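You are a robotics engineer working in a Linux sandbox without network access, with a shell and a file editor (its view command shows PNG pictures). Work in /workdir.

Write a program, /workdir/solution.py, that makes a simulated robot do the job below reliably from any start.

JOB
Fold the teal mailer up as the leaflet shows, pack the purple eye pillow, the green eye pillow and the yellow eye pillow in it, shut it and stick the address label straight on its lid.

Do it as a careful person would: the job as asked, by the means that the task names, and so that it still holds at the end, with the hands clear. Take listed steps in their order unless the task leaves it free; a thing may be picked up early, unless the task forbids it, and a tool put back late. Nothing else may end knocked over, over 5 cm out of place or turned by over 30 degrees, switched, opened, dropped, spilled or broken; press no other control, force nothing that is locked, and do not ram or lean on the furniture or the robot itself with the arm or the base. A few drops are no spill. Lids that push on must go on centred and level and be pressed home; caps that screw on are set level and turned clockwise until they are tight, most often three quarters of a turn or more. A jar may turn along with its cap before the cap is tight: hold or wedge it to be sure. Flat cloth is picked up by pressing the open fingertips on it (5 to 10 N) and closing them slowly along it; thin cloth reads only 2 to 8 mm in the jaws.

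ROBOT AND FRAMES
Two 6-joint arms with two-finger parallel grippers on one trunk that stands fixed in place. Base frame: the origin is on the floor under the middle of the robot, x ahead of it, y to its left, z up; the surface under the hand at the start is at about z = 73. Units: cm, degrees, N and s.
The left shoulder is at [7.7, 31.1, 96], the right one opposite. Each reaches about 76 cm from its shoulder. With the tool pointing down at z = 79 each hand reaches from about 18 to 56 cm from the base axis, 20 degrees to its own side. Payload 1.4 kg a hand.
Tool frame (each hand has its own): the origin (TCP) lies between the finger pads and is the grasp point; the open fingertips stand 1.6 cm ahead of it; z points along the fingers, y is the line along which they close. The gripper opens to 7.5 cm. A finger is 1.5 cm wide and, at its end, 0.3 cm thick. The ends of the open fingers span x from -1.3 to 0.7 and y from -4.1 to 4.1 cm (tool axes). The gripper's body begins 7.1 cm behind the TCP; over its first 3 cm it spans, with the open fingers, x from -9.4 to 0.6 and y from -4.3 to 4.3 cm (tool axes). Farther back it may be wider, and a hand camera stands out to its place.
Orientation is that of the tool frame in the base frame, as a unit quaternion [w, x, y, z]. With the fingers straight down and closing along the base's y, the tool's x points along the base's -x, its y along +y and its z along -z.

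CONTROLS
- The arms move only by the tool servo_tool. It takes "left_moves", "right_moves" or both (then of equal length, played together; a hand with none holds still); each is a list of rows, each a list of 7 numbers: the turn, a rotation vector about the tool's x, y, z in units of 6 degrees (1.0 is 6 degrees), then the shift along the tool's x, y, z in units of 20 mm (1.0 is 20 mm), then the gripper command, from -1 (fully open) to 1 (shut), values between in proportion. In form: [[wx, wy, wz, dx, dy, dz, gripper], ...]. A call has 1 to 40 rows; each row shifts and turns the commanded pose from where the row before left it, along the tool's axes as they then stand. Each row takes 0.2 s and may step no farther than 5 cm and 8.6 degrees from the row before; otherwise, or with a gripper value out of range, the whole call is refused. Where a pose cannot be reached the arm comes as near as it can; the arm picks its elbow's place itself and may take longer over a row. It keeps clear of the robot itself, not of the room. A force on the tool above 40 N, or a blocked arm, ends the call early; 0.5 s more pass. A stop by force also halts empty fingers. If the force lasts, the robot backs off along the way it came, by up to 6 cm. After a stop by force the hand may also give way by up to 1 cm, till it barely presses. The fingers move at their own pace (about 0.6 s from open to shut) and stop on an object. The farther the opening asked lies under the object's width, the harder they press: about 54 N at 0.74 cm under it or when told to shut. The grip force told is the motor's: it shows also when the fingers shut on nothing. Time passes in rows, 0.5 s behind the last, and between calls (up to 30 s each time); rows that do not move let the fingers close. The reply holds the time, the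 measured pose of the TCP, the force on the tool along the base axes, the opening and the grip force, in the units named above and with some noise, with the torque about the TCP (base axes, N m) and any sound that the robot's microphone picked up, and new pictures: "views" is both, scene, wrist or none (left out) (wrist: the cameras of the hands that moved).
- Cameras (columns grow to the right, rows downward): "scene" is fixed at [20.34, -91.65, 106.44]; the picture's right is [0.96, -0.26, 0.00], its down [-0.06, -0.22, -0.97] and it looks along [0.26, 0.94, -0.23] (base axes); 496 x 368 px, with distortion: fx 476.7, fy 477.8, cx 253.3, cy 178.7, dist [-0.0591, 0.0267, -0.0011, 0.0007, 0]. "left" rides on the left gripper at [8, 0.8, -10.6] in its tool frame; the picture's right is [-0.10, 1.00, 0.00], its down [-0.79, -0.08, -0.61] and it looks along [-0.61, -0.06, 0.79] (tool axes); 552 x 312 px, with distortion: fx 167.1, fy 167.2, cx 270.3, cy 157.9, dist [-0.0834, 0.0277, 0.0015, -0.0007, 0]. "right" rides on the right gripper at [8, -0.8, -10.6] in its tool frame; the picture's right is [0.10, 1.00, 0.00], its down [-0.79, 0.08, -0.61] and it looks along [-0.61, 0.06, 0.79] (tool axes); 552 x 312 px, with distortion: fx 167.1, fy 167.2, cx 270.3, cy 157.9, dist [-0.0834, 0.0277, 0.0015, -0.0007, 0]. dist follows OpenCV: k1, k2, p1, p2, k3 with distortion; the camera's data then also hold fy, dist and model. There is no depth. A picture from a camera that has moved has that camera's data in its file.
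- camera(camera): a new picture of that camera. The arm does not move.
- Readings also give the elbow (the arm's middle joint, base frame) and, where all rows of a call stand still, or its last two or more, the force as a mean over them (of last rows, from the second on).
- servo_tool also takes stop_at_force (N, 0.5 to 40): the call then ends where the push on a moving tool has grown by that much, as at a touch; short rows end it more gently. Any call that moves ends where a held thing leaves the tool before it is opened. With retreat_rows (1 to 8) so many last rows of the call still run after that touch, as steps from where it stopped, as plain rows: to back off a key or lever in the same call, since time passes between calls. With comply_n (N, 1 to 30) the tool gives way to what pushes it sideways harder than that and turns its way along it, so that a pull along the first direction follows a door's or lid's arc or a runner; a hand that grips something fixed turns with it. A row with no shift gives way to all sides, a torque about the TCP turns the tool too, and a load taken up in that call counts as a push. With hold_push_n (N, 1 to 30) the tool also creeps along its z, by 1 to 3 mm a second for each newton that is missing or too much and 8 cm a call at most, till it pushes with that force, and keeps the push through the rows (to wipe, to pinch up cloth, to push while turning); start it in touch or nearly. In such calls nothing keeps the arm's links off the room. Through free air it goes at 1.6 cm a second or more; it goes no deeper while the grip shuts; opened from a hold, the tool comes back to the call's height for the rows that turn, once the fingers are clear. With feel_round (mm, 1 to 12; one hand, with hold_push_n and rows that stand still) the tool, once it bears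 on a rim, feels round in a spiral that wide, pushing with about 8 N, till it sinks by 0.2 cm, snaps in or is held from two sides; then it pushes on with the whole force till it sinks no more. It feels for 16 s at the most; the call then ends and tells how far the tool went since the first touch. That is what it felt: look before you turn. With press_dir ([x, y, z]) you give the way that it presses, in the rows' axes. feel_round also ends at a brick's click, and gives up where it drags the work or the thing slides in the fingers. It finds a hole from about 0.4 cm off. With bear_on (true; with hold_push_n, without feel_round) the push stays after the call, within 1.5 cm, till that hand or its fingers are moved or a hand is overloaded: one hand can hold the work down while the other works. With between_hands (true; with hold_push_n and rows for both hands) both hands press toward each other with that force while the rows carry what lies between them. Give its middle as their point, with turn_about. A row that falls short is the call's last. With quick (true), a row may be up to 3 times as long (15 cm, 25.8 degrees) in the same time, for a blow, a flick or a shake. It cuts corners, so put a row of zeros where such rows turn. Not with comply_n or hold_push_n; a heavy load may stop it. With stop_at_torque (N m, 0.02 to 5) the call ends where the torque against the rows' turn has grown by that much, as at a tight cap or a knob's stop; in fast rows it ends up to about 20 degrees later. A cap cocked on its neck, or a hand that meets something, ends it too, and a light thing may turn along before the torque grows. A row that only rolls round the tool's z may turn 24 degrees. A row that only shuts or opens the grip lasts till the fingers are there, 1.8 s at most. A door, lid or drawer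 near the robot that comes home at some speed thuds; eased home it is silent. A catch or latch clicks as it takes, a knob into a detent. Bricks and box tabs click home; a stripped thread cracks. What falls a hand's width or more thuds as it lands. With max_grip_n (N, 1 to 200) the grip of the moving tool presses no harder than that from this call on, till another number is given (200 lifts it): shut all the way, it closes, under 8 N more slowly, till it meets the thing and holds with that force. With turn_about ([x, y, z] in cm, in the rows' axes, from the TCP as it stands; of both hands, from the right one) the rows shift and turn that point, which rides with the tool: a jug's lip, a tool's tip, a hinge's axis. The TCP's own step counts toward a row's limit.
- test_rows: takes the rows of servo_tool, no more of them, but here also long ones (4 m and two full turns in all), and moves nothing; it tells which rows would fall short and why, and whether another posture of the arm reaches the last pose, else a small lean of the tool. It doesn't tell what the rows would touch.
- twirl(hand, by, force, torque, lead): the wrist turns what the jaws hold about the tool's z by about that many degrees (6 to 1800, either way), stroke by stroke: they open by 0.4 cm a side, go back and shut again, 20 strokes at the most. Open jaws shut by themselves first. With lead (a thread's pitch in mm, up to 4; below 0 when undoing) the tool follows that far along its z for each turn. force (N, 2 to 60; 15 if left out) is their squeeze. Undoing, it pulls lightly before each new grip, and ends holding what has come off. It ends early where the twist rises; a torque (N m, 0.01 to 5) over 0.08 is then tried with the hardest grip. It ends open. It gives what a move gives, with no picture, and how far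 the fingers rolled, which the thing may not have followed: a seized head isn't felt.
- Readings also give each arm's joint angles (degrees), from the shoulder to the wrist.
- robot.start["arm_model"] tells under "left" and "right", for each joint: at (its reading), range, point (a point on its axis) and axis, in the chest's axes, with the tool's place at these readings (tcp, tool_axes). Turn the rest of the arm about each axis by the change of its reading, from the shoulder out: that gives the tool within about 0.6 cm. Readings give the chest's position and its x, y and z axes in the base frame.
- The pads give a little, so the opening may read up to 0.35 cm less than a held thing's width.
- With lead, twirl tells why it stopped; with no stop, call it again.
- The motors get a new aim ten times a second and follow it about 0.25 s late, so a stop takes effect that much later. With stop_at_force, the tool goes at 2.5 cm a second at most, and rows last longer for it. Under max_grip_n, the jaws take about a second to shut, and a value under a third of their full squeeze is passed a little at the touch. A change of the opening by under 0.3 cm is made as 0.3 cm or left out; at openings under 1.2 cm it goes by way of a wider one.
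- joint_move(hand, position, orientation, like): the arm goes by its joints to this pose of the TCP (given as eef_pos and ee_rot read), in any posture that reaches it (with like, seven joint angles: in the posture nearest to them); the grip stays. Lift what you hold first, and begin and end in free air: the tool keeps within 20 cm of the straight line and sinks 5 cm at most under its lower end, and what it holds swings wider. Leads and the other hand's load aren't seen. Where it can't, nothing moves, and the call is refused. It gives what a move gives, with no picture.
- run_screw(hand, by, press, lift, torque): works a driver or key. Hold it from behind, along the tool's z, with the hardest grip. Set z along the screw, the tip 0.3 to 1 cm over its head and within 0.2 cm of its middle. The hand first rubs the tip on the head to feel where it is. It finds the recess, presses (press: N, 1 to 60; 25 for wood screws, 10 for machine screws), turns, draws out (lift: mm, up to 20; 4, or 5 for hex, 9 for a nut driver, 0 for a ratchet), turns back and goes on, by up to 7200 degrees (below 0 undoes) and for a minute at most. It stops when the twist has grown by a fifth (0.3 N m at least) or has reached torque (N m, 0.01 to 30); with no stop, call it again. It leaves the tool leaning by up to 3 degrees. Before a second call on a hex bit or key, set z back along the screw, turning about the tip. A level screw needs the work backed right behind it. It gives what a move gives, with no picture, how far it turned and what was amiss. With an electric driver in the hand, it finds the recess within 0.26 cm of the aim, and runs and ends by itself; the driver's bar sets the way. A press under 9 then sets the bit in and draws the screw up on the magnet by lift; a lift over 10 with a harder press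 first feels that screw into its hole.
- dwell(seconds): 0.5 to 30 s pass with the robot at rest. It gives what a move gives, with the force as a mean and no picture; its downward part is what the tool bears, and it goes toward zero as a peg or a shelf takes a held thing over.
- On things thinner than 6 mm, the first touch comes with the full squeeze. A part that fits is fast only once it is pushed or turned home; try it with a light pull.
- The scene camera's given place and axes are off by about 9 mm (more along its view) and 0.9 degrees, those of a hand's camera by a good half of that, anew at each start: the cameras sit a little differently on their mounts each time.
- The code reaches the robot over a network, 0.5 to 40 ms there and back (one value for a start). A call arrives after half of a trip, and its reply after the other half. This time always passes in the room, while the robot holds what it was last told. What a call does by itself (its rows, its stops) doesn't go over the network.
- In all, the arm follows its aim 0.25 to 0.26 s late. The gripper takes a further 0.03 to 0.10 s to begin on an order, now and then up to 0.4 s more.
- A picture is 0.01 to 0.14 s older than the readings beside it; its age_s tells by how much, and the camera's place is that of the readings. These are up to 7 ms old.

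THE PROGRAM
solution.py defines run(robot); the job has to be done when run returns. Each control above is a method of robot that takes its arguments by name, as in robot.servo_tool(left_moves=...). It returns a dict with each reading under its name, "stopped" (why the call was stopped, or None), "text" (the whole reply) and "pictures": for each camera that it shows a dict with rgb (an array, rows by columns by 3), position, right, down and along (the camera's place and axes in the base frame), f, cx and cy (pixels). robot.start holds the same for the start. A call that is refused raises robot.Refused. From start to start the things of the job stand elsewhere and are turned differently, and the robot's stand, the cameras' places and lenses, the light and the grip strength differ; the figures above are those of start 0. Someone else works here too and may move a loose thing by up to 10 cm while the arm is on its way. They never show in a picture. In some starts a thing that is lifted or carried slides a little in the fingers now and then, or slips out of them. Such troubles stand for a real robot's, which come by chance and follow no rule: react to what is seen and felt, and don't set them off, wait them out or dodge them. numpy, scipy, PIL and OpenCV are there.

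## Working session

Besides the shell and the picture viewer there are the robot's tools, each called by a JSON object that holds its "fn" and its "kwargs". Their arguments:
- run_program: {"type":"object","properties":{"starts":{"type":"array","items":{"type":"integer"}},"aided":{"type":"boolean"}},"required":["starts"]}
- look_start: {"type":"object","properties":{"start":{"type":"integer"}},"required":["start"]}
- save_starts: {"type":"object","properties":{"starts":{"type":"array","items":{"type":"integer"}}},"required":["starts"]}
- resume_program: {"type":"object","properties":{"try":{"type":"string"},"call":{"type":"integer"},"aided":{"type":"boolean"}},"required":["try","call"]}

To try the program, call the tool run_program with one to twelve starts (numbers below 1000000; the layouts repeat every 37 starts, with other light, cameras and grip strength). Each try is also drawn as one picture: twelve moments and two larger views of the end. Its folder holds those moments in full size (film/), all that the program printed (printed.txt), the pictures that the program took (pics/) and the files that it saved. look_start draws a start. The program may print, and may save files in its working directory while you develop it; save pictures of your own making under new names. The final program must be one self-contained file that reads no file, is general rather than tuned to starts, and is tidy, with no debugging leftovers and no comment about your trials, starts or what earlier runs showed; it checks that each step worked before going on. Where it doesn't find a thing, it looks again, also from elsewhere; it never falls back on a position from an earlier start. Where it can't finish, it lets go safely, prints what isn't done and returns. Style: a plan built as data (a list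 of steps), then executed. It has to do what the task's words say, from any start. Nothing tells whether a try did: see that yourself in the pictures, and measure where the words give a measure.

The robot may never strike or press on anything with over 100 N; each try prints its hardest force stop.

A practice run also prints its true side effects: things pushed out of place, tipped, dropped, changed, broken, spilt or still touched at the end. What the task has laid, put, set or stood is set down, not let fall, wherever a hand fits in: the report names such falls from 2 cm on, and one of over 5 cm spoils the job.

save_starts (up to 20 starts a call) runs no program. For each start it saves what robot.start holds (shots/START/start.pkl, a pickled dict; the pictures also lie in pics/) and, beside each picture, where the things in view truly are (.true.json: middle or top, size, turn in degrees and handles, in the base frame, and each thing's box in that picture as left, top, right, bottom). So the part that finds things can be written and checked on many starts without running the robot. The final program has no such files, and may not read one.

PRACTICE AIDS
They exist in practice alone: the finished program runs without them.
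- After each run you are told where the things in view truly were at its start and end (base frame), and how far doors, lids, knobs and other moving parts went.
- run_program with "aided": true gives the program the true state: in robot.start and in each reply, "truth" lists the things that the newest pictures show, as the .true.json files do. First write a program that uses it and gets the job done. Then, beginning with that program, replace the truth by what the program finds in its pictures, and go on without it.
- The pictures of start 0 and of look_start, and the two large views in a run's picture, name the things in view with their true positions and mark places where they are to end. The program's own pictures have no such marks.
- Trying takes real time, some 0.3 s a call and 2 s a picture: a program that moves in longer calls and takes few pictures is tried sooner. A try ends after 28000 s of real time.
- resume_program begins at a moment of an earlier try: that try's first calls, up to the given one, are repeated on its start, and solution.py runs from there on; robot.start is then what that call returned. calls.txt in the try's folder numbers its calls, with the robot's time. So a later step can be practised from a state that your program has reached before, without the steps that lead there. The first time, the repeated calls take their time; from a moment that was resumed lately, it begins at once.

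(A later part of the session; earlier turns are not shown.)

```bash
cd /workdir && cat dry2.py; timeout 500 python3 dry2.py 16 23 2>&1 | tail -20
```

```text
"""Kinematic dry run over layouts."""
import dev; from dev import *; from dry import Mock; from world import world
class Dry(Job):
    extra=False; tag=''
    def survey(s):
        s.blocks={'things': Block((45, 0, TABLE + 3), 0, (60, 140, 10), 0)}; s.home(*HANDS); s.card,s.blocks=world(s.driver.robot.r.n); s.bad={}
        leg=s.driver.leg; s.driver.q=lambda h:s.driver.aim[h]
        def watch(h,end,q_end,rows):
            q0=s.driver.aim[h]; out=leg(h,end,q_end,rows); arm=s.arm[h]; Q=np.array([arm.inverse(p,R) for p,R,o in out]); g=OTHER[h]
            room=clearance(arm.balls(Q if end.joint else q_end[None],end.o),s.arm[g].balls(s.driver.aim[g],s.way[g].o),None,{n:b for n,b in s.blocks.items() if n not in COLOURS or 'pack' not in s.tag and 'clear' not in s.tag})
            room={k:v.min()+{'table':1.1,'arm':1,'shelf':.5,'label':1}.get(k,.7) for k,v in room.items()}; room['turn']=2-arm.miss(q_end,end)[1]
            room.update({'card-'+n:b.distance(s.card.cloud()).min() for n,b in s.blocks.items()})
            for k,v in room.items():
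                if v<0: key=(s.tag,h[0],k); s.bad[key]=min(s.bad.get(key,0),round(v,1))
            return out
        s.driver.leg=watch
    def look(s,*h,**k): s.driver.robot.r.pics+=len(h)+1; return True
    def gap(s,h,e): return e
    def choose_sites(s): super().choose_sites(); s.acts.append(' '.join('%d,%d,%d'%tuple(s.sites[k]) for k in ('flat','front',RIGHT,LEFT)))
    def lower_lid(s): s.card.angle["lid"]=56; w=s.way[RIGHT]; s.move(RIGHT,w.turned(s.card.at(6.65,0,6.66),rot(s.card.towards(0,-1),26))); s.card.angle["lid"]=74
    def locked(s,h): s.lk=not getattr(s,"lk",True); return s.lk or sys._getframe(1).f_code.co_name=="lock_side"
    def see_pillow(s,c): return True
    def see_label(s): return True
    def choose(s,h,make,*c,**k):
        r=super().choose(h,make,*c,**k)
        if c[-1][-1]==-135: s.acts.append(str(r))
        return r
    def see_hold(s): super().see_hold(); return True
    def views(s,*c): return []
    def check_label(s): s.watch(on_lid(s.card,0),s.card.axes())
    def transfer(s,c,spots,st):
        p=s.blocks[c]; ok=super().transfer(c,spots,st)
        if ok and st>20: s.acts.append(f'{p.centre[:2].round().astype(int)}>{s.blocks[c].centre[:2].round().astype(int)}{s.blocks[c].yaw}')
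        return ok
    def drag(s,c): s.acts.append('drag%s'%s.blocks[c].centre[:2].round().astype(int)); super().drag(c)
    def route(s,h,*a):
        v=super().route(h,*a)
        if prog.LAST[1]>.5 and hasattr(s,'bad'): s.bad[s.tag,h[0],'route']=-round(prog.LAST[1],1)
        return v
prog.find_label=lambda *a,**k:None
def dry(n):
    m=Mock(n); s=Dry(Proxy(m)); s.acts=[]; t=time.time()
    try:
        for name,steps,after,_ in PLAN:
            for step,*args in steps+after: s.tag=' '.join([step]+[a[0] for a in args if isinstance(a,str)]); getattr(s,step)(*args)
    except Trouble as e: print('  TROUBLE',s.tag,e)
    return f'{n} {m.t:.0f}s {m.calls}c {m.pics}p {time.time()-t:.0f}cpu '+' '.join(s.acts)+' | '+'; '.join(f'{" ".join(k)} {v}' for k,v in s.bad.items())
if __name__=='__main__':
    os.makedirs('/tmp/mock',exist_ok=True); os.chdir('/tmp/mock')
    for n in sys.argv[1:]: print(dry(int(n)),flush=True)
16 638s 316c 95p 11cpu 31,-8,8 41,-6,0 39,-2,0 41,-6,0 [39 28]>[44 31]90 [54 24]>[52 31]90 ([0, -45], np.float64(0.2)) ([0, 0], np.float64(0.2)) | fold_wing l l turn -0.1; take_label r label -1.9
23 664s 325c 95p 12cpu 35,-4,0 41,-12,0 39,-8,0 41,-12,0 [38 26]>[44 28]90 [63 25]>[35 28]90 [65 11]>[52 28]90 ([0, -45], np.float64(0.2)) ([0, 0], np.float64(0.2)) | raise_back l yellow -0.1; fold_tuck l turn -7.2; fold_wing l l turn -0.2; take_label r label -1.9
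```

{"fn": "run_program", "kwargs": {"starts": [238,242,245,247,222,223,224,225,226,227,228,229]}}

```text
start 238: the program ran to its end; ended at 832 s after 534 calls; force stops 0; side effects: none; picture: runs/139_start238/film.png
truly, at the start (base frame, cm): teal mailer middle [31.7, -3.7, 73.1], turned -119.0 degrees; eye pillow middle [25.3, 25.6, 73.9], turned -19.0 degrees; teal mailer inside top [32.0, -3.9, 73.3], turned -119.0 degrees; eye pillow middle [38.6, 28.1, 73.9], turned -151.0 degrees; eye pillow middle [54.5, 23.6, 73.9], turned -142.0 degrees; address label middle [50.6, -38.9, 80.5], turned -115.0 degrees; teal mailer back wall middle [40.4, -8.5, 73.1], turned to -0.0 degrees (shut 90.0, open 0.0); teal mailer right outer wall middle [24.9, -16.1, 73.1], turned to 0.0 degrees (shut 90.0, open 0.0); teal mailer right back ear middle [33.8, -20.3, 73.1], turned to 0.0 degrees (shut 90.0, open 0.0); teal mailer right wall top middle [23.2, -19.2, 73.1], turned to 0.0 degrees (shut 90.0, open 0.0); teal mailer front wall middle [23.0, 1.0, 73.1], turned to 0.0 degrees (shut 90.0, open 0.0); teal mailer right front ear middle [16.6, -10.9, 73.1], turned to -0.0 degrees (shut 90.0, open 0.0); foam insert middle [31.7, 43.5, 75.3], turned -89.0 degrees; teal mailer right inner wall middle [21.5, -22.3, 73.1], turned to 0.0 degrees (shut 90.0, open 0.0); teal mailer lid middle [48.9, -13.2, 73.1], turned to -0.0 degrees (shut 90.0, open 0.0); teal mailer right lid wing middle [43.2, -23.9, 73.1], turned to 0.0 degrees (shut 90.0, open 0.0)
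truly, at the end (base frame, cm): address label middle [47.4, 2.0, 79.6], turned -78.0 degrees; foam insert middle [31.7, 43.5, 75.3], turned -89.0 degrees; greeting card middle [49.3, 42.5, 76.6], turned -90.0 degrees; teal mailer left wall top middle [44.5, 14.2, 79.7], turned to 88.5 degrees (shut 90.0, open 0.0); teal mailer left front ear middle [40.9, 13.4, 76.3], turned to 89.6 degrees (shut 90.0, open 0.0); teal mailer left outer wall middle [44.4, 14.6, 76.4], turned to 89.6 degrees (shut 90.0, open 0.0); card holder middle [49.2, 42.5, 73.9], turned -90.0 degrees; teal mailer left inner wall middle [44.6, 13.9, 76.5], turned to 90.8 degrees (shut 90.0, open 0.0); label feeder middle [54.0, -40.5, 76.7], turned -115.0 degrees; lavender tube middle [49.2, 49.5, 76.8], turned -90.0 degrees; roll-on bottle middle [49.2, 55.0, 76.2], turned -90.0 degrees; gift tray middle [31.7, 62.0, 75.1], turned -90.0 degrees; teal mailer lid middle [46.8, 4.0, 79.4], turned to 90.9 degrees (shut 90.0, open 0.0); teal mailer front wall middle [40.3, 2.5, 76.4], turned to 89.2 degrees (shut 90.0, open 0.0); teal mailer tuck flap middle [40.5, 2.6, 76.3], turned to 88.7 degrees (shut 90.0, open 0.0); teal mailer right wall top middle [49.1, -6.3, 79.7], turned to 86.4 degrees (shut 90.0, open 0.0)
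truly, parts that move: teal mailer back wall turns from 90 (shut) to 0 (open) degrees: -0 at the start, -0.1 to 149.6 on the way, 91.1 at the end; teal mailer right outer wall turns from 90 (shut) to 0 (open) degrees: 0 at the start, -0.1 to 90.3 on the way, 89.6 at the end; teal mailer right back ear turns from 90 (shut) to 0 (open) degrees: 0 at the start, -19.9 to 169.5 on the way, 89.6 at the end; teal mailer right wall top turns from 90 (shut) to 0 (open) degrees: 0 at the start, 0 to 96.3 on the way, 86.4 at the end; teal mailer front wall turns from 90 (shut) to 0 (open) degrees: 0 at the start, 0 to 90.4 on the way, 89.2 at the end; teal mailer right front ear turns from 90 (shut) to 0 (open) degrees: -0 at the start, -0.1 to 167.6 on the way, 89.6 at the end; teal mailer right inner wall turns from 90 (shut) to 0 (open) degrees: 0 at the start, 0 to 111.2 on the way, 92.9 at the end; teal mailer lid turns from 90 (shut) to 0 (open) degrees: -0 at the start, -3.9 to 90.9 on the way, 90.9 at the end
The mailer is folded, packed, shut and labelled.

start 242: the program ran to its end; ended at 965 s after 618 calls; force stops 0; side effects: none; picture: runs/139_start242/film.png
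truly, at the start (base frame, cm): teal mailer middle [27.5, -1.3, 73.1], turned -94.0 degrees; eye pillow middle [21.7, 36.4, 73.9], turned 171.0 degrees; teal mailer inside top [27.9, -1.4, 73.3], turned -94.0 degrees; eye pillow middle [34.9, 35.5, 73.9], turned -31.0 degrees; eye pillow middle [44.3, 20.8, 73.9], turned 71.0 degrees; address label middle [45.9, -24.7, 80.5], turned -125.0 degrees; teal mailer back wall middle [37.4, -2.0, 73.1], turned to -0.0 degrees (shut 90.0, open 0.0); teal mailer front wall middle [17.6, -0.6, 73.1], turned to 0.0 degrees (shut 90.0, open 0.0); teal mailer right outer wall middle [26.5, -15.4, 73.1], turned to 0.0 degrees (shut 90.0, open 0.0); teal mailer right back ear middle [36.3, -15.5, 73.1], turned to 0.0 degrees (shut 90.0, open 0.0); teal mailer right front ear middle [16.8, -14.1, 73.1], turned to -0.0 degrees (shut 90.0, open 0.0); teal mailer right wall top middle [26.2, -19.0, 73.1], turned to 0.0 degrees (shut 90.0, open 0.0); teal mailer left outer wall middle [28.5, 12.7, 73.1], turned to 0.0 degrees (shut 90.0, open 0.0); teal mailer left inner wall middle [29.0, 19.8, 73.1], turned to 0.0 degrees (shut 90.0, open 0.0); teal mailer left wall top middle [28.8, 16.3, 73.1], turned to 0.0 degrees (shut 90.0, open 0.0); teal mailer left back ear middle [38.2, 11.4, 73.1], turned to 0.0 degrees (shut 90.0, open 0.0)
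truly, at the end (base frame, cm): address label middle [48.3, 1.9, 79.6], turned -77.0 degrees; label feeder middle [49.0, -26.8, 76.7], turned -125.0 degrees; foam insert middle [31.7, 53.5, 75.3], turned -89.0 degrees; teal mailer left wall top middle [44.5, 13.5, 79.7], turned to 84.2 degrees (shut 90.0, open 0.0); teal mailer left outer wall middle [44.4, 13.8, 76.4], turned to 89.6 degrees (shut 90.0, open 0.0); cheek plate middle [41.7, -54.6, 76.4], turned -90.0 degrees; teal mailer left inner wall middle [44.6, 13.1, 76.5], turned to 95.1 degrees (shut 90.0, open 0.0); guide rod middle [28.4, -58.0, 75.0], turned -90.0 degrees; greeting card middle [49.3, 52.5, 76.6], turned -90.0 degrees; tear bar middle [23.5, -58.0, 75.4], turned -90.0 degrees; cheek plate middle [41.7, -58.2, 76.4], turned -90.0 degrees; bar holder middle [25.7, -58.0, 74.0], turned -90.0 degrees; card holder middle [49.2, 52.5, 73.9], turned -90.0 degrees; cheek holder middle [41.7, -60.0, 73.7], turned -90.0 degrees; cheek plate middle [41.7, -61.8, 76.4], turned 90.0 degrees; teal mailer right wall top middle [50.0, -6.9, 79.7], turned to 82.5 degrees (shut 90.0, open 0.0)
truly, parts that move: teal mailer back wall turns from 90 (shut) to 0 (open) degrees: -0 at the start, -0.1 to 149.7 on the way, 91 at the end; teal mailer front wall turns from 90 (shut) to 0 (open) degrees: 0 at the start, 0 to 89.7 on the way, 89.4 at the end; teal mailer right outer wall turns from 90 (shut) to 0 (open) degrees: 0 at the start, -0.1 to 90.3 on the way, 89.6 at the end; teal mailer right back ear turns from 90 (shut) to 0 (open) degrees: 0 at the start, -29.9 to 164.1 on the way, 89.6 at the end; teal mailer right front ear turns from 90 (shut) to 0 (open) degrees: -0 at the start, -0.2 to 166.3 on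 the way, 89.6 at the end; teal mailer right wall top turns from 90 (shut) to 0 (open) degrees: 0 at the start, 0 to 91.9 on the way, 82.5 at the end; teal mailer left outer wall turns from 90 (shut) to 0 (open) degrees: 0 at the start, -0.1 to 90.4 on the way, 89.6 at the end; teal mailer left inner wall turns from 90 (shut) to 0 (open) degrees: 0 at the start, -0.2 to 110.5 on the way, 95.1 at the end
The mailer is folded, packed, shut and labelled.

start 245: the program ran to its end; ended at 979 s after 608 calls; force stops 0; side effects: none; picture: runs/139_start245/film.png
truly, at the start (base frame, cm): teal mailer middle [43.5, -7.7, 73.1], turned -117.0 degrees; eye pillow middle [37.7, 26.5, 73.9], turned -89.0 degrees; teal mailer inside top [43.9, -7.9, 73.3], turned -117.0 degrees; eye pillow middle [63.2, 25.2, 73.9], turned 35.0 degrees; eye pillow middle [64.9, 11.2, 73.9], turned 134.0 degrees; address label middle [61.7, -40.8, 80.5], turned -109.0 degrees; teal mailer left front ear middle [40.9, 8.8, 73.1], turned to -0.0 degrees (shut 90.0, open 0.0); teal mailer right front ear middle [28.8, -15.4, 73.1], turned to -0.0 degrees (shut 90.0, open 0.0); teal mailer right outer wall middle [37.2, -20.3, 73.1], turned to 0.0 degrees (shut 90.0, open 0.0); teal mailer front wall middle [34.7, -3.3, 73.1], turned to 0.0 degrees (shut 90.0, open 0.0); teal mailer right wall top middle [35.6, -23.5, 73.1], turned to 0.0 degrees (shut 90.0, open 0.0); teal mailer right inner wall middle [34.0, -26.6, 73.1], turned to 0.0 degrees (shut 90.0, open 0.0); teal mailer left inner wall middle [53.1, 11.3, 73.1], turned to 0.0 degrees (shut 90.0, open 0.0); teal mailer left wall top middle [51.5, 8.1, 73.1], turned to 0.0 degrees (shut 90.0, open 0.0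); teal mailer left outer wall middle [49.9, 4.9, 73.1], turned to 0.0 degrees (shut 90.0, open 0.0); foam insert middle [46.7, 38.5, 75.3], turned -89.0 degrees
truly, at the end (base frame, cm): address label middle [44.9, 1.0, 79.6], turned -77.0 degrees; foam insert middle [46.7, 38.5, 75.3], turned -89.0 degrees; teal mailer left wall top middle [42.8, 12.9, 79.7], turned to 90.3 degrees (shut 90.0, open 0.0); teal mailer left front ear middle [39.2, 12.2, 76.3], turned to 89.6 degrees (shut 90.0, open 0.0); teal mailer left outer wall middle [42.8, 13.3, 76.4], turned to 89.6 degrees (shut 90.0, open 0.0); teal mailer left inner wall middle [42.9, 12.6, 76.4], turned to 89.0 degrees (shut 90.0, open 0.0); teal mailer right wall top middle [46.7, -7.7, 79.7], turned to 88.0 degrees (shut 90.0, open 0.0); gift tray middle [46.7, 57.0, 75.1], turned -90.0 degrees; teal mailer right outer wall middle [46.8, -8.1, 76.4], turned to 89.6 degrees (shut 90.0, open 0.0); teal mailer right inner wall middle [46.7, -7.4, 76.5], turned to 91.4 degrees (shut 90.0, open 0.0); teal mailer lid middle [44.8, 2.6, 79.4], turned to 90.9 degrees (shut 90.0, open 0.0); teal mailer front wall middle [38.2, 1.3, 76.4], turned to 89.3 degrees (shut 90.0, open 0.0); teal mailer tuck flap middle [38.5, 1.4, 76.3], turned to 88.7 degrees (shut 90.0, open 0.0); greeting card middle [64.3, 37.5, 76.6], turned -90.0 degrees; lavender tube middle [64.2, 44.5, 76.8], turned -90.0 degrees; card holder middle [64.2, 37.5, 73.9], turned -90.0 degrees
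truly, parts that move: teal mailer left front ear turns from 90 (shut) to 0 (open) degrees: -0 at the start, -0 to 166.5 on the way, 89.6 at the end; teal mailer right front ear turns from 90 (shut) to 0 (open) degrees: -0 at the start, -0 to 169.5 on the way, 89.6 at the end; teal mailer right outer wall turns from 90 (shut) to 0 (open) degrees: 0 at the start, -0.1 to 90.4 on the way, 89.6 at the end; teal mailer front wall turns from 90 (shut) to 0 (open) degrees: 0 at the start, -0.3 to 89.6 on the way, 89.3 at the end; teal mailer right wall top turns from 90 (shut) to 0 (open) degrees: 0 at the start, 0 to 99.3 on the way, 88 at the end; teal mailer right inner wall turns from 90 (shut) to 0 (open) degrees: 0 at the start, 0 to 109.8 on the way, 91.4 at the end; teal mailer left inner wall turns from 90 (shut) to 0 (open) degrees: 0 at the start, -0.3 to 110.3 on the way, 89 at the end; teal mailer left wall top turns from 90 (shut) to 0 (open) degrees: 0 at the start, 0 to 99.3 on the way, 90.3 at the end
The mailer is folded, packed, shut and labelled.

start 247: the program ran to its end; ended at 862 s after 557 calls; force stops 0; side effects: none; picture: runs/139_start247/film.png
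truly, at the start (base frame, cm): teal mailer middle [33.7, -12.6, 73.1], turned -74.0 degrees; eye pillow middle [27.3, 21.7, 73.9], turned -23.0 degrees; teal mailer inside top [34.1, -12.5, 73.3], turned -74.0 degrees; eye pillow middle [38.3, 18.3, 73.9], turned 17.0 degrees; eye pillow middle [54.5, 21.9, 73.9], turned -178.0 degrees; address label middle [50.9, -35.4, 80.5], turned -113.0 degrees; foam insert middle [36.7, 43.5, 75.3], turned -89.0 degrees; teal mailer front wall middle [24.2, -15.4, 73.1], turned to 0.0 degrees (shut 90.0, open 0.0); gift tray middle [36.7, 62.0, 75.1], turned -90.0 degrees; teal mailer right front ear middle [28.1, -28.3, 73.1], turned to -0.0 degrees (shut 90.0, open 0.0); teal mailer right outer wall middle [37.6, -26.2, 73.1], turned to 0.0 degrees (shut 90.0, open 0.0); teal mailer back wall middle [43.2, -9.8, 73.1], turned to -0.0 degrees (shut 90.0, open 0.0); teal mailer left front ear middle [20.6, -2.4, 73.1], turned to -0.0 degrees (shut 90.0, open 0.0); teal mailer left outer wall middle [29.8, 0.9, 73.1], turned to 0.0 degrees (shut 90.0, open 0.0); teal mailer right wall top middle [38.6, -29.6, 73.1], turned to 0.0 degrees (shut 90.0, open 0.0); teal mailer right back ear middle [46.8, -22.8, 73.1], turned to 0.0 degrees (shut 90.0, open 0.0)
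truly, at the end (base frame, cm): address label middle [46.0, 0.5, 79.6], turned -77.0 degrees; foam insert middle [36.7, 43.5, 75.3], turned -89.0 degrees; teal mailer left wall top middle [43.3, 12.6, 79.6], turned to 92.1 degrees (shut 90.0, open 0.0); label feeder middle [54.4, -36.9, 76.7], turned -113.0 degrees; teal mailer left outer wall middle [43.3, 12.9, 76.4], turned to 89.6 degrees (shut 90.0, open 0.0); teal mailer left inner wall middle [43.4, 12.2, 76.4], turned to 87.2 degrees (shut 90.0, open 0.0); greeting card middle [54.3, 42.5, 76.6], turned -90.0 degrees; card holder middle [54.2, 42.5, 73.9], turned -90.0 degrees; lavender tube middle [54.2, 49.5, 76.8], turned -90.0 degrees; teal mailer right wall top middle [47.7, -8.0, 79.7], turned to 88.3 degrees (shut 90.0, open 0.0); gift tray middle [36.7, 62.0, 75.1], turned -90.0 degrees; teal mailer right outer wall middle [47.8, -8.3, 76.4], turned to 89.6 degrees (shut 90.0, open 0.0); teal mailer right inner wall middle [47.6, -7.6, 76.5], turned to 91.0 degrees (shut 90.0, open 0.0); roll-on bottle middle [54.2, 55.0, 76.2], turned -90.0 degrees; teal mailer lid middle [45.5, 2.3, 79.4], turned to 90.9 degrees (shut 90.0, open 0.0); teal mailer front wall middle [39.0, 0.9, 76.4], turned to 89.2 degrees (shut 90.0, open 0.0)
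truly, parts that move: teal mailer front wall turns from 90 (shut) to 0 (open) degrees: 0 at the start, 0 to 89.5 on the way, 89.2 at the end; teal mailer right front ear turns from 90 (shut) to 0 (open) degrees: -0 at the start, -0.1 to 167.9 on the way, 89.6 at the end; teal mailer right outer wall turns from 90 (shut) to 0 (open) degrees: 0 at the start, -0.1 to 90.4 on the way, 89.6 at the end; teal mailer back wall turns from 90 (shut) to 0 (open) degrees: -0 at the start, -0.1 to 150.1 on the way, 91.2 at the end; teal mailer left front ear turns from 90 (shut) to 0 (open) degrees: -0 at the start, -0 to 165 on the way, 89.6 at the end; teal mailer left outer wall turns from 90 (shut) to 0 (open) degrees: 0 at the start, -0.4 to 90.4 on the way, 89.6 at the end; teal mailer right wall top turns from 90 (shut) to 0 (open) degrees: 0 at the start, 0 to 99.5 on the way, 88.3 at the end; teal mailer right back ear turns from 90 (shut) to 0 (open) degrees: 0 at the start, -15 to 168.2 on the way, 89.6 at the end
The mailer is folded, packed, shut and labelled.

start 222: the program ran to its end; ended at 825 s after 517 calls; force stops 0; side effects: none; picture: runs/139_start222/film.png
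truly, at the start (base frame, cm): teal mailer middle [36.6, -9.5, 73.1], turned -86.0 degrees; eye pillow middle [33.2, 30.1, 73.9], turned -172.0 degrees; teal mailer inside top [37.0, -9.5, 73.3], turned -86.0 degrees; eye pillow middle [45.2, 27.2, 73.9], turned 16.0 degrees; eye pillow middle [61.6, 17.0, 73.9], turned -49.0 degrees; address label middle [47.6, -43.8, 80.5], turned -122.0 degrees; teal mailer front wall middle [26.8, -10.3, 73.1], turned to 0.0 degrees (shut 90.0, open 0.0); teal mailer left inner wall middle [35.0, 11.6, 73.1], turned to 0.0 degrees (shut 90.0, open 0.0); teal mailer left wall top middle [35.3, 8.1, 73.1], turned to 0.0 degrees (shut 90.0, open 0.0); teal mailer right front ear middle [27.9, -23.7, 73.1], turned to -0.0 degrees (shut 90.0, open 0.0); teal mailer right outer wall middle [37.7, -23.6, 73.1], turned to 0.0 degrees (shut 90.0, open 0.0); teal mailer left outer wall middle [35.5, 4.5, 73.1], turned to 0.0 degrees (shut 90.0, open 0.0); teal mailer left front ear middle [25.8, 3.2, 73.1], turned to -0.0 degrees (shut 90.0, open 0.0); teal mailer back wall middle [46.5, -8.8, 73.1], turned to -0.0 degrees (shut 90.0, open 0.0); teal mailer right wall top middle [38.0, -27.2, 73.1], turned to 0.0 degrees (shut 90.0, open 0.0); teal mailer right back ear middle [47.4, -22.2, 73.1], turned to 0.0 degrees (shut 90.0, open 0.0)
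truly, at the end (base frame, cm): address label middle [46.8, -1.0, 79.6], turned -78.0 degrees; foam insert middle [36.7, 43.5, 75.3], turned -89.0 degrees; label feeder middle [50.9, -45.7, 76.7], turned -122.0 degrees; teal mailer left wall top middle [44.1, 11.2, 79.7], turned to 85.6 degrees (shut 90.0, open 0.0); greeting card middle [54.3, 42.5, 76.6], turned -90.0 degrees; teal mailer left outer wall middle [44.0, 11.5, 76.4], turned to 89.6 degrees (shut 90.0, open 0.0); card holder middle [54.2, 42.5, 73.9], turned -90.0 degrees; teal mailer left inner wall middle [44.1, 10.8, 76.5], turned to 93.7 degrees (shut 90.0, open 0.0); teal mailer left lid wing middle [44.3, 9.8, 77.0], turned to 103.1 degrees (shut 90.0, open 0.0); lavender tube middle [54.2, 49.5, 76.8], turned -90.0 degrees; teal mailer right wall top middle [48.6, -9.4, 79.7], turned to 81.3 degrees (shut 90.0, open 0.0); gift tray middle [36.7, 62.0, 75.1], turned -90.0 degrees; teal mailer right outer wall middle [48.7, -9.7, 76.4], turned to 89.6 degrees (shut 90.0, open 0.0); teal mailer right inner wall middle [48.5, -9.0, 76.6], turned to 98.0 degrees (shut 90.0, open 0.0); roll-on bottle middle [54.2, 55.0, 76.2], turned -90.0 degrees; teal mailer front wall middle [39.8, -0.6, 76.4], turned to 89.3 degrees (shut 90.0, open 0.0)
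truly, parts that move: teal mailer front wall turns from 90 (shut) to 0 (open) degrees: 0 at the start, 0 to 89.8 on the way, 89.3 at the end; teal mailer left inner wall turns from 90 (shut) to 0 (open) degrees: 0 at the start, -0.1 to 111.1 on the way, 93.7 at the end; teal mailer left wall top turns from 90 (shut) to 0 (open) degrees: 0 at the start, 0 to 99.3 on the way, 85.6 at the end; teal mailer right front ear turns from 90 (shut) to 0 (open) degrees: -0 at the start, -0 to 168.4 on the way, 89.6 at the end; teal mailer right outer wall turns from 90 (shut) to 0 (open) degrees: 0 at the start, -0.1 to 90.3 on the way, 89.6 at the end; teal mailer left outer wall turns from 90 (shut) to 0 (open) degrees: 0 at the start, 0 to 90.4 on the way, 89.6 at the end; teal mailer left front ear turns from 90 (shut) to 0 (open) degrees: -0 at the start, -0 to 166.7 on the way, 89.6 at the end; teal mailer back wall turns from 90 (shut) to 0 (open) degrees: -0 at the start, -0.1 to 149.5 on the way, 91.1 at the end
The mailer is folded, packed, shut and labelled.

start 223: the program ran to its end; ended at 947 s after 580 calls; force stops 0; side effects: none; picture: runs/139_start223/film.png
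truly, at the start (base frame, cm): teal mailer middle [40.3, 2.3, 73.1], turned -110.0 degrees; eye pillow middle [28.4, 28.6, 73.9], turned 62.0 degrees; teal mailer inside top [40.7, 2.1, 73.3], turned -110.0 degrees; eye pillow middle [48.8, 37.5, 73.9], turned 46.0 degrees; eye pillow middle [66.5, 40.5, 73.9], turned 167.0 degrees; address label middle [50.6, -32.2, 80.5], turned -66.0 degrees; guide rod middle [38.4, -53.0, 75.0], turned -90.0 degrees; tear bar middle [33.5, -53.0, 75.4], turned -90.0 degrees; bar holder middle [35.7, -53.0, 74.0], turned -90.0 degrees; cheek plate middle [51.7, -49.6, 76.4], turned -90.0 degrees; cheek plate middle [51.7, -53.2, 76.4], turned -90.0 degrees; foam insert middle [41.7, 58.5, 75.3], turned -89.0 degrees; cheek plate middle [51.7, -56.8, 76.4], turned 90.0 degrees; cheek holder middle [51.7, -55.0, 73.7], turned -90.0 degrees; cheek plate middle [51.7, -60.4, 76.4], turned -90.0 degrees; label feeder middle [54.1, -30.7, 76.7], turned -66.0 degrees
truly, at the end (base frame, cm): address label middle [50.6, -32.2, 80.5], turned -66.0 degrees; tear bar middle [33.5, -53.0, 75.4], turned -90.0 degrees; guide rod middle [38.4, -53.0, 75.0], turned -90.0 degrees; bar holder middle [35.7, -53.0, 74.0], turned -90.0 degrees; teal mailer left wall top middle [44.4, 12.5, 79.7], turned to 89.0 degrees (shut 90.0, open 0.0); label feeder middle [54.1, -30.7, 76.7], turned -66.0 degrees; teal mailer left outer wall middle [44.3, 12.9, 76.4], turned to 89.6 degrees (shut 90.0, open 0.0); teal mailer left inner wall middle [44.5, 12.2, 76.5], turned to 90.3 degrees (shut 90.0, open 0.0); cheek plate middle [51.7, -49.6, 76.4], turned -90.0 degrees; foam insert middle [41.7, 58.5, 75.3], turned -89.0 degrees; cheek plate middle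 [51.7, -53.2, 76.4], turned -90.0 degrees; teal mailer right wall top middle [49.0, -8.0, 79.7], turned to 88.8 degrees (shut 90.0, open 0.0); cheek plate middle [51.7, -56.8, 76.4], turned 90.0 degrees; teal mailer right outer wall middle [49.1, -8.3, 76.4], turned to 89.6 degrees (shut 90.0, open 0.0); cheek holder middle [51.7, -55.0, 73.7], turned -90.0 degrees; teal mailer right inner wall middle [48.9, -7.6, 76.5], turned to 90.5 degrees (shut 90.0, open 0.0)
truly, parts that move: teal mailer left front ear turns from 90 (shut) to 0 (open) degrees: -0 at the start, -0 to 162 on the way, 89.6 at the end; teal mailer right inner wall turns from 90 (shut) to 0 (open) degrees: 0 at the start, 0 to 110.4 on the way, 90.5 at the end; teal mailer right wall top turns from 90 (shut) to 0 (open) degrees: 0 at the start, 0 to 99.4 on the way, 88.8 at the end; teal mailer left inner wall turns from 90 (shut) to 0 (open) degrees: 0 at the start, -0.1 to 110.9 on the way, 90.3 at the end; teal mailer left wall top turns from 90 (shut) to 0 (open) degrees: 0 at the start, 0 to 99.2 on the way, 89 at the end; teal mailer right outer wall turns from 90 (shut) to 0 (open) degrees: 0 at the start, -0.1 to 90.4 on the way, 89.6 at the end; teal mailer front wall turns from 90 (shut) to 0 (open) degrees: 0 at the start, 0 to 89.5 on the way, 89.3 at the end; teal mailer left outer wall turns from 90 (shut) to 0 (open) degrees: 0 at the start, 0 to 90.4 on the way, 89.6 at the end
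Could not stick the label on: the label is askew. Not done: stick the label on, take the hands away.

start 224: the program ran to its end; ended at 809 s after 501 calls; force stops 0; side effects: none; picture: runs/139_start224/film.png
truly, at the start (base frame, cm): teal mailer middle [34.6, -10.1, 73.1], turned -76.0 degrees; eye pillow middle [30.8, 35.8, 73.9], turned -149.0 degrees; teal mailer inside top [35.0, -10.0, 73.3], turned -76.0 degrees; eye pillow middle [41.0, 22.0, 73.9], turned -178.0 degrees; eye pillow middle [56.3, 19.4, 73.9], turned 133.0 degrees; address label middle [54.6, -34.3, 80.5], turned -83.0 degrees; teal mailer left inner wall middle [29.4, 10.5, 73.1], turned to 0.0 degrees (shut 90.0, open 0.0); teal mailer left wall top middle [30.3, 7.1, 73.1], turned to 0.0 degrees (shut 90.0, open 0.0); teal mailer left outer wall middle [31.2, 3.6, 73.1], turned to 0.0 degrees (shut 90.0, open 0.0); teal mailer front wall middle [25.0, -12.5, 73.1], turned to 0.0 degrees (shut 90.0, open 0.0); teal mailer left back ear middle [40.8, 5.4, 73.1], turned to 0.0 degrees (shut 90.0, open 0.0); teal mailer right front ear middle [28.5, -25.5, 73.1], turned to -0.0 degrees (shut 90.0, open 0.0); teal mailer left front ear middle [21.8, 0.6, 73.1], turned to -0.0 degrees (shut 90.0, open 0.0); teal mailer right outer wall middle [38.1, -23.7, 73.1], turned to 0.0 degrees (shut 90.0, open 0.0); teal mailer back wall middle [44.2, -7.6, 73.1], turned to -0.0 degrees (shut 90.0, open 0.0); teal mailer right wall top middle [39.0, -27.2, 73.1], turned to 0.0 degrees (shut 90.0, open 0.0)
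truly, at the end (base frame, cm): address label middle [46.1, 0.1, 79.6], turned -78.0 degrees; foam insert middle [36.7, 48.5, 75.3], turned -89.0 degrees; teal mailer left wall top middle [43.0, 12.4, 79.7], turned to 88.7 degrees (shut 90.0, open 0.0); teal mailer left outer wall middle [43.0, 12.7, 76.4], turned to 89.6 degrees (shut 90.0, open 0.0); teal mailer left inner wall middle [43.1, 12.0, 76.5], turned to 90.7 degrees (shut 90.0, open 0.0); greeting card middle [54.3, 47.5, 76.6], turned -90.0 degrees; label feeder middle [58.4, -33.8, 76.7], turned -83.0 degrees; teal mailer right wall top middle [47.4, -8.2, 79.7], turned to 88.3 degrees (shut 90.0, open 0.0); card holder middle [54.2, 47.5, 73.9], turned -90.0 degrees; teal mailer right outer wall middle [47.5, -8.5, 76.4], turned to 89.6 degrees (shut 90.0, open 0.0); teal mailer right inner wall middle [47.3, -7.8, 76.5], turned to 91.1 degrees (shut 90.0, open 0.0); tear bar middle [28.5, -63.0, 75.4], turned -90.0 degrees; guide rod middle [33.4, -63.0, 75.0], turned -90.0 degrees; cheek plate middle [46.7, -59.6, 76.4], turned -90.0 degrees; lavender tube middle [54.2, 54.5, 76.8], turned -90.0 degrees; bar holder middle [30.7, -63.0, 74.0], turned -90.0 degrees
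truly, parts that move: teal mailer left inner wall turns from 90 (shut) to 0 (open) degrees: 0 at the start, -0.1 to 110.9 on the way, 90.7 at the end; teal mailer left wall top turns from 90 (shut) to 0 (open) degrees: 0 at the start, -0.1 to 99.3 on the way, 88.7 at the end; teal mailer left outer wall turns from 90 (shut) to 0 (open) degrees: 0 at the start, 0 to 90.4 on the way, 89.6 at the end; teal mailer front wall turns from 90 (shut) to 0 (open) degrees: 0 at the start, 0 to 89.5 on the way, 89.2 at the end; teal mailer left back ear turns from 90 (shut) to 0 (open) degrees: 0 at the start, -31 to 164.9 on the way, 89.6 at the end; teal mailer right front ear turns from 90 (shut) to 0 (open) degrees: -0 at the start, -0.5 to 168.2 on the way, 89.6 at the end; teal mailer left front ear turns from 90 (shut) to 0 (open) degrees: -0 at the start, -0 to 165.8 on the way, 89.6 at the end; teal mailer right outer wall turns from 90 (shut) to 0 (open) degrees: 0 at the start, -0.1 to 90.3 on the way, 89.6 at the end
The mailer is folded, packed, shut and labelled.

start 225: the program ran to its end; ended at 802 s after 509 calls; force stops 0; side effects: none; picture: runs/139_start225/film.png
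truly, at the start (base frame, cm): teal mailer middle [34.8, -10.9, 73.1], turned -100.0 degrees; eye pillow middle [26.4, 17.5, 73.9], turned 16.0 degrees; teal mailer inside top [35.2, -10.9, 73.3], turned -100.0 degrees; eye pillow middle [40.4, 30.9, 73.9], turned -179.0 degrees; eye pillow middle [56.2, 21.0, 73.9], turned -171.0 degrees; address label middle [48.4, -39.2, 80.5], turned -93.0 degrees; teal mailer back wall middle [44.5, -12.6, 73.1], turned to -0.0 degrees (shut 90.0, open 0.0); teal mailer right outer wall middle [32.3, -24.7, 73.1], turned to 0.0 degrees (shut 90.0, open 0.0); teal mailer right back ear middle [42.1, -25.8, 73.1], turned to 0.0 degrees (shut 90.0, open 0.0); teal mailer front wall middle [25.0, -9.1, 73.1], turned to 0.0 degrees (shut 90.0, open 0.0); teal mailer right wall top middle [31.7, -28.3, 73.1], turned to 0.0 degrees (shut 90.0, open 0.0); teal mailer right front ear middle [22.8, -22.5, 73.1], turned to -0.0 degrees (shut 90.0, open 0.0); teal mailer right inner wall middle [31.1, -31.8, 73.1], turned to 0.0 degrees (shut 90.0, open 0.0); teal mailer lid middle [54.1, -14.3, 73.1], turned to -0.0 degrees (shut 90.0, open 0.0); teal mailer left outer wall middle [37.2, 3.0, 73.1], turned to 0.0 degrees (shut 90.0, open 0.0); foam insert middle [36.7, 43.5, 75.3], turned -89.0 degrees
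truly, at the end (base frame, cm): address label middle [43.8, -0.6, 79.6], turned -78.0 degrees; foam insert middle [36.7, 43.5, 75.3], turned -89.0 degrees; teal mailer left wall top middle [40.7, 11.5, 79.7], turned to 90.1 degrees (shut 90.0, open 0.0); label feeder middle [52.2, -39.4, 76.7], turned -93.0 degrees; teal mailer left outer wall middle [40.6, 11.9, 76.4], turned to 89.6 degrees (shut 90.0, open 0.0); teal mailer left inner wall middle [40.8, 11.2, 76.4], turned to 89.2 degrees (shut 90.0, open 0.0); teal mailer left lid wing middle [41.1, 10.2, 77.0], turned to 103.0 degrees (shut 90.0, open 0.0); greeting card middle [54.3, 42.5, 76.6], turned -90.0 degrees; teal mailer right wall top middle [45.7, -8.9, 79.7], turned to 87.6 degrees (shut 90.0, open 0.0); card holder middle [54.2, 42.5, 73.9], turned -90.0 degrees; lavender tube middle [54.2, 49.5, 76.8], turned -90.0 degrees; teal mailer right outer wall middle [45.8, -9.2, 76.4], turned to 89.6 degrees (shut 90.0, open 0.0); teal mailer right inner wall middle [45.6, -8.5, 76.5], turned to 91.8 degrees (shut 90.0, open 0.0); gift tray middle [36.7, 62.0, 75.1], turned -90.0 degrees; roll-on bottle middle [54.2, 55.0, 76.2], turned -90.0 degrees; teal mailer lid middle [43.3, 1.3, 79.4], turned to 91.2 degrees (shut 90.0, open 0.0)
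truly, parts that move: teal mailer back wall turns from 90 (shut) to 0 (open) degrees: -0 at the start, -0.1 to 149.8 on the way, 90.8 at the end; teal mailer right outer wall turns from 90 (shut) to 0 (open) degrees: 0 at the start, -0.1 to 90.4 on the way, 89.6 at the end; teal mailer right back ear turns from 90 (shut) to 0 (open) degrees: 0 at the start, -14.1 to 166.7 on the way, 89.6 at the end; teal mailer front wall turns from 90 (shut) to 0 (open) degrees: 0 at the start, 0 to 91.2 on the way, 89.6 at the end; teal mailer right wall top turns from 90 (shut) to 0 (open) degrees: 0 at the start, 0 to 99.4 on the way, 87.6 at the end; teal mailer right front ear turns from 90 (shut) to 0 (open) degrees: -0 at the start, -0 to 169.3 on the way, 89.6 at the end; teal mailer right inner wall turns from 90 (shut) to 0 (open) degrees: 0 at the start, 0 to 111.6 on the way, 91.8 at the end; teal mailer lid turns from 90 (shut) to 0 (open) degrees: -0 at the start, -3.4 to 91.5 on the way, 91.2 at the end
The mailer is folded, packed, shut and labelled.

start 226: the program ran to its end; ended at 914 s after 575 calls; force stops 0; side effects: none; picture: runs/139_start226/film.png
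truly, at the start (base frame, cm): teal mailer middle [40.0, -2.2, 73.1], turned -62.0 degrees; eye pillow middle [32.9, 31.2, 73.9], turned -14.0 degrees; teal mailer inside top [40.4, -2.0, 73.3], turned -62.0 degrees; eye pillow middle [44.0, 31.5, 73.9], turned -24.0 degrees; eye pillow middle [58.8, 30.9, 73.9], turned 99.0 degrees; address label middle [52.5, -35.7, 80.5], turned -58.0 degrees; teal mailer front wall middle [31.3, -6.7, 73.1], turned to 0.0 degrees (shut 90.0, open 0.0); teal mailer right front ear middle [37.6, -18.6, 73.1], turned to -0.0 degrees (shut 90.0, open 0.0); teal mailer left inner wall middle [30.2, 16.6, 73.1], turned to 0.0 degrees (shut 90.0, open 0.0); teal mailer right outer wall middle [46.6, -14.7, 73.1], turned to 0.0 degrees (shut 90.0, open 0.0); teal mailer left wall top middle [31.9, 13.5, 73.1], turned to 0.0 degrees (shut 90.0, open 0.0); teal mailer left front ear middle [25.1, 5.3, 73.1], turned to -0.0 degrees (shut 90.0, open 0.0); teal mailer right wall top middle [48.2, -17.8, 73.1], turned to 0.0 degrees (shut 90.0, open 0.0); teal mailer left outer wall middle [33.5, 10.3, 73.1], turned to 0.0 degrees (shut 90.0, open 0.0); teal mailer left back ear middle [42.5, 14.3, 73.1], turned to 0.0 degrees (shut 90.0, open 0.0); teal mailer right inner wall middle [49.9, -21.0, 73.1], turned to 0.0 degrees (shut 90.0, open 0.0)
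truly, at the end (base frame, cm): address label middle [47.2, -0.9, 79.6], turned -79.0 degrees; foam insert middle [41.7, 53.5, 75.3], turned -89.0 degrees; label feeder middle [55.7, -33.7, 76.7], turned -58.0 degrees; teal mailer left wall top middle [44.4, 11.0, 79.7], turned to 84.8 degrees (shut 90.0, open 0.0); teal mailer left outer wall middle [44.3, 11.3, 76.4], turned to 89.6 degrees (shut 90.0, open 0.0); tear bar middle [33.5, -58.0, 75.4], turned -90.0 degrees; teal mailer left inner wall middle [44.5, 10.6, 76.5], turned to 94.6 degrees (shut 90.0, open 0.0); guide rod middle [38.4, -58.0, 75.0], turned -90.0 degrees; teal mailer left lid wing middle [44.7, 9.7, 77.0], turned to 103.1 degrees (shut 90.0, open 0.0); teal mailer right wall top middle [48.9, -9.6, 79.7], turned to 86.7 degrees (shut 90.0, open 0.0); bar holder middle [35.7, -58.0, 74.0], turned -90.0 degrees; teal mailer right outer wall middle [49.0, -9.9, 76.4], turned to 89.6 degrees (shut 90.0, open 0.0); teal mailer right inner wall middle [48.8, -9.2, 76.5], turned to 92.6 degrees (shut 90.0, open 0.0); cheek plate middle [51.7, -54.6, 76.4], turned -90.0 degrees; cheek plate middle [51.7, -58.2, 76.4], turned -90.0 degrees; greeting card middle [59.3, 52.5, 76.6], turned -90.0 degrees
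truly, parts that move: teal mailer front wall turns from 90 (shut) to 0 (open) degrees: 0 at the start, 0 to 89.5 on the way, 89.3 at the end; teal mailer right front ear turns from 90 (shut) to 0 (open) degrees: -0 at the start, -0.3 to 167.3 on the way, 89.6 at the end; teal mailer left inner wall turns from 90 (shut) to 0 (open) degrees: 0 at the start, 0 to 112 on the way, 94.6 at the end; teal mailer right outer wall turns from 90 (shut) to 0 (open) degrees: 0 at the start, -0.1 to 90.3 on the way, 89.6 at the end; teal mailer left wall top turns from 90 (shut) to 0 (open) degrees: 0 at the start, 0 to 99.4 on the way, 84.8 at the end; teal mailer left front ear turns from 90 (shut) to 0 (open) degrees: -0 at the start, -0 to 165.4 on the way, 89.6 at the end; teal mailer right wall top turns from 90 (shut) to 0 (open) degrees: 0 at the start, 0 to 97.6 on the way, 86.7 at the end; teal mailer left outer wall turns from 90 (shut) to 0 (open) degrees: 0 at the start, 0 to 90.4 on the way, 89.6 at the end
The mailer is folded, packed, shut and labelled.

start 227: the program ran to its end; ended at 930 s after 596 calls; force stops 1, the hardest at 40 N; side effects: none; picture: runs/139_start227/film.png
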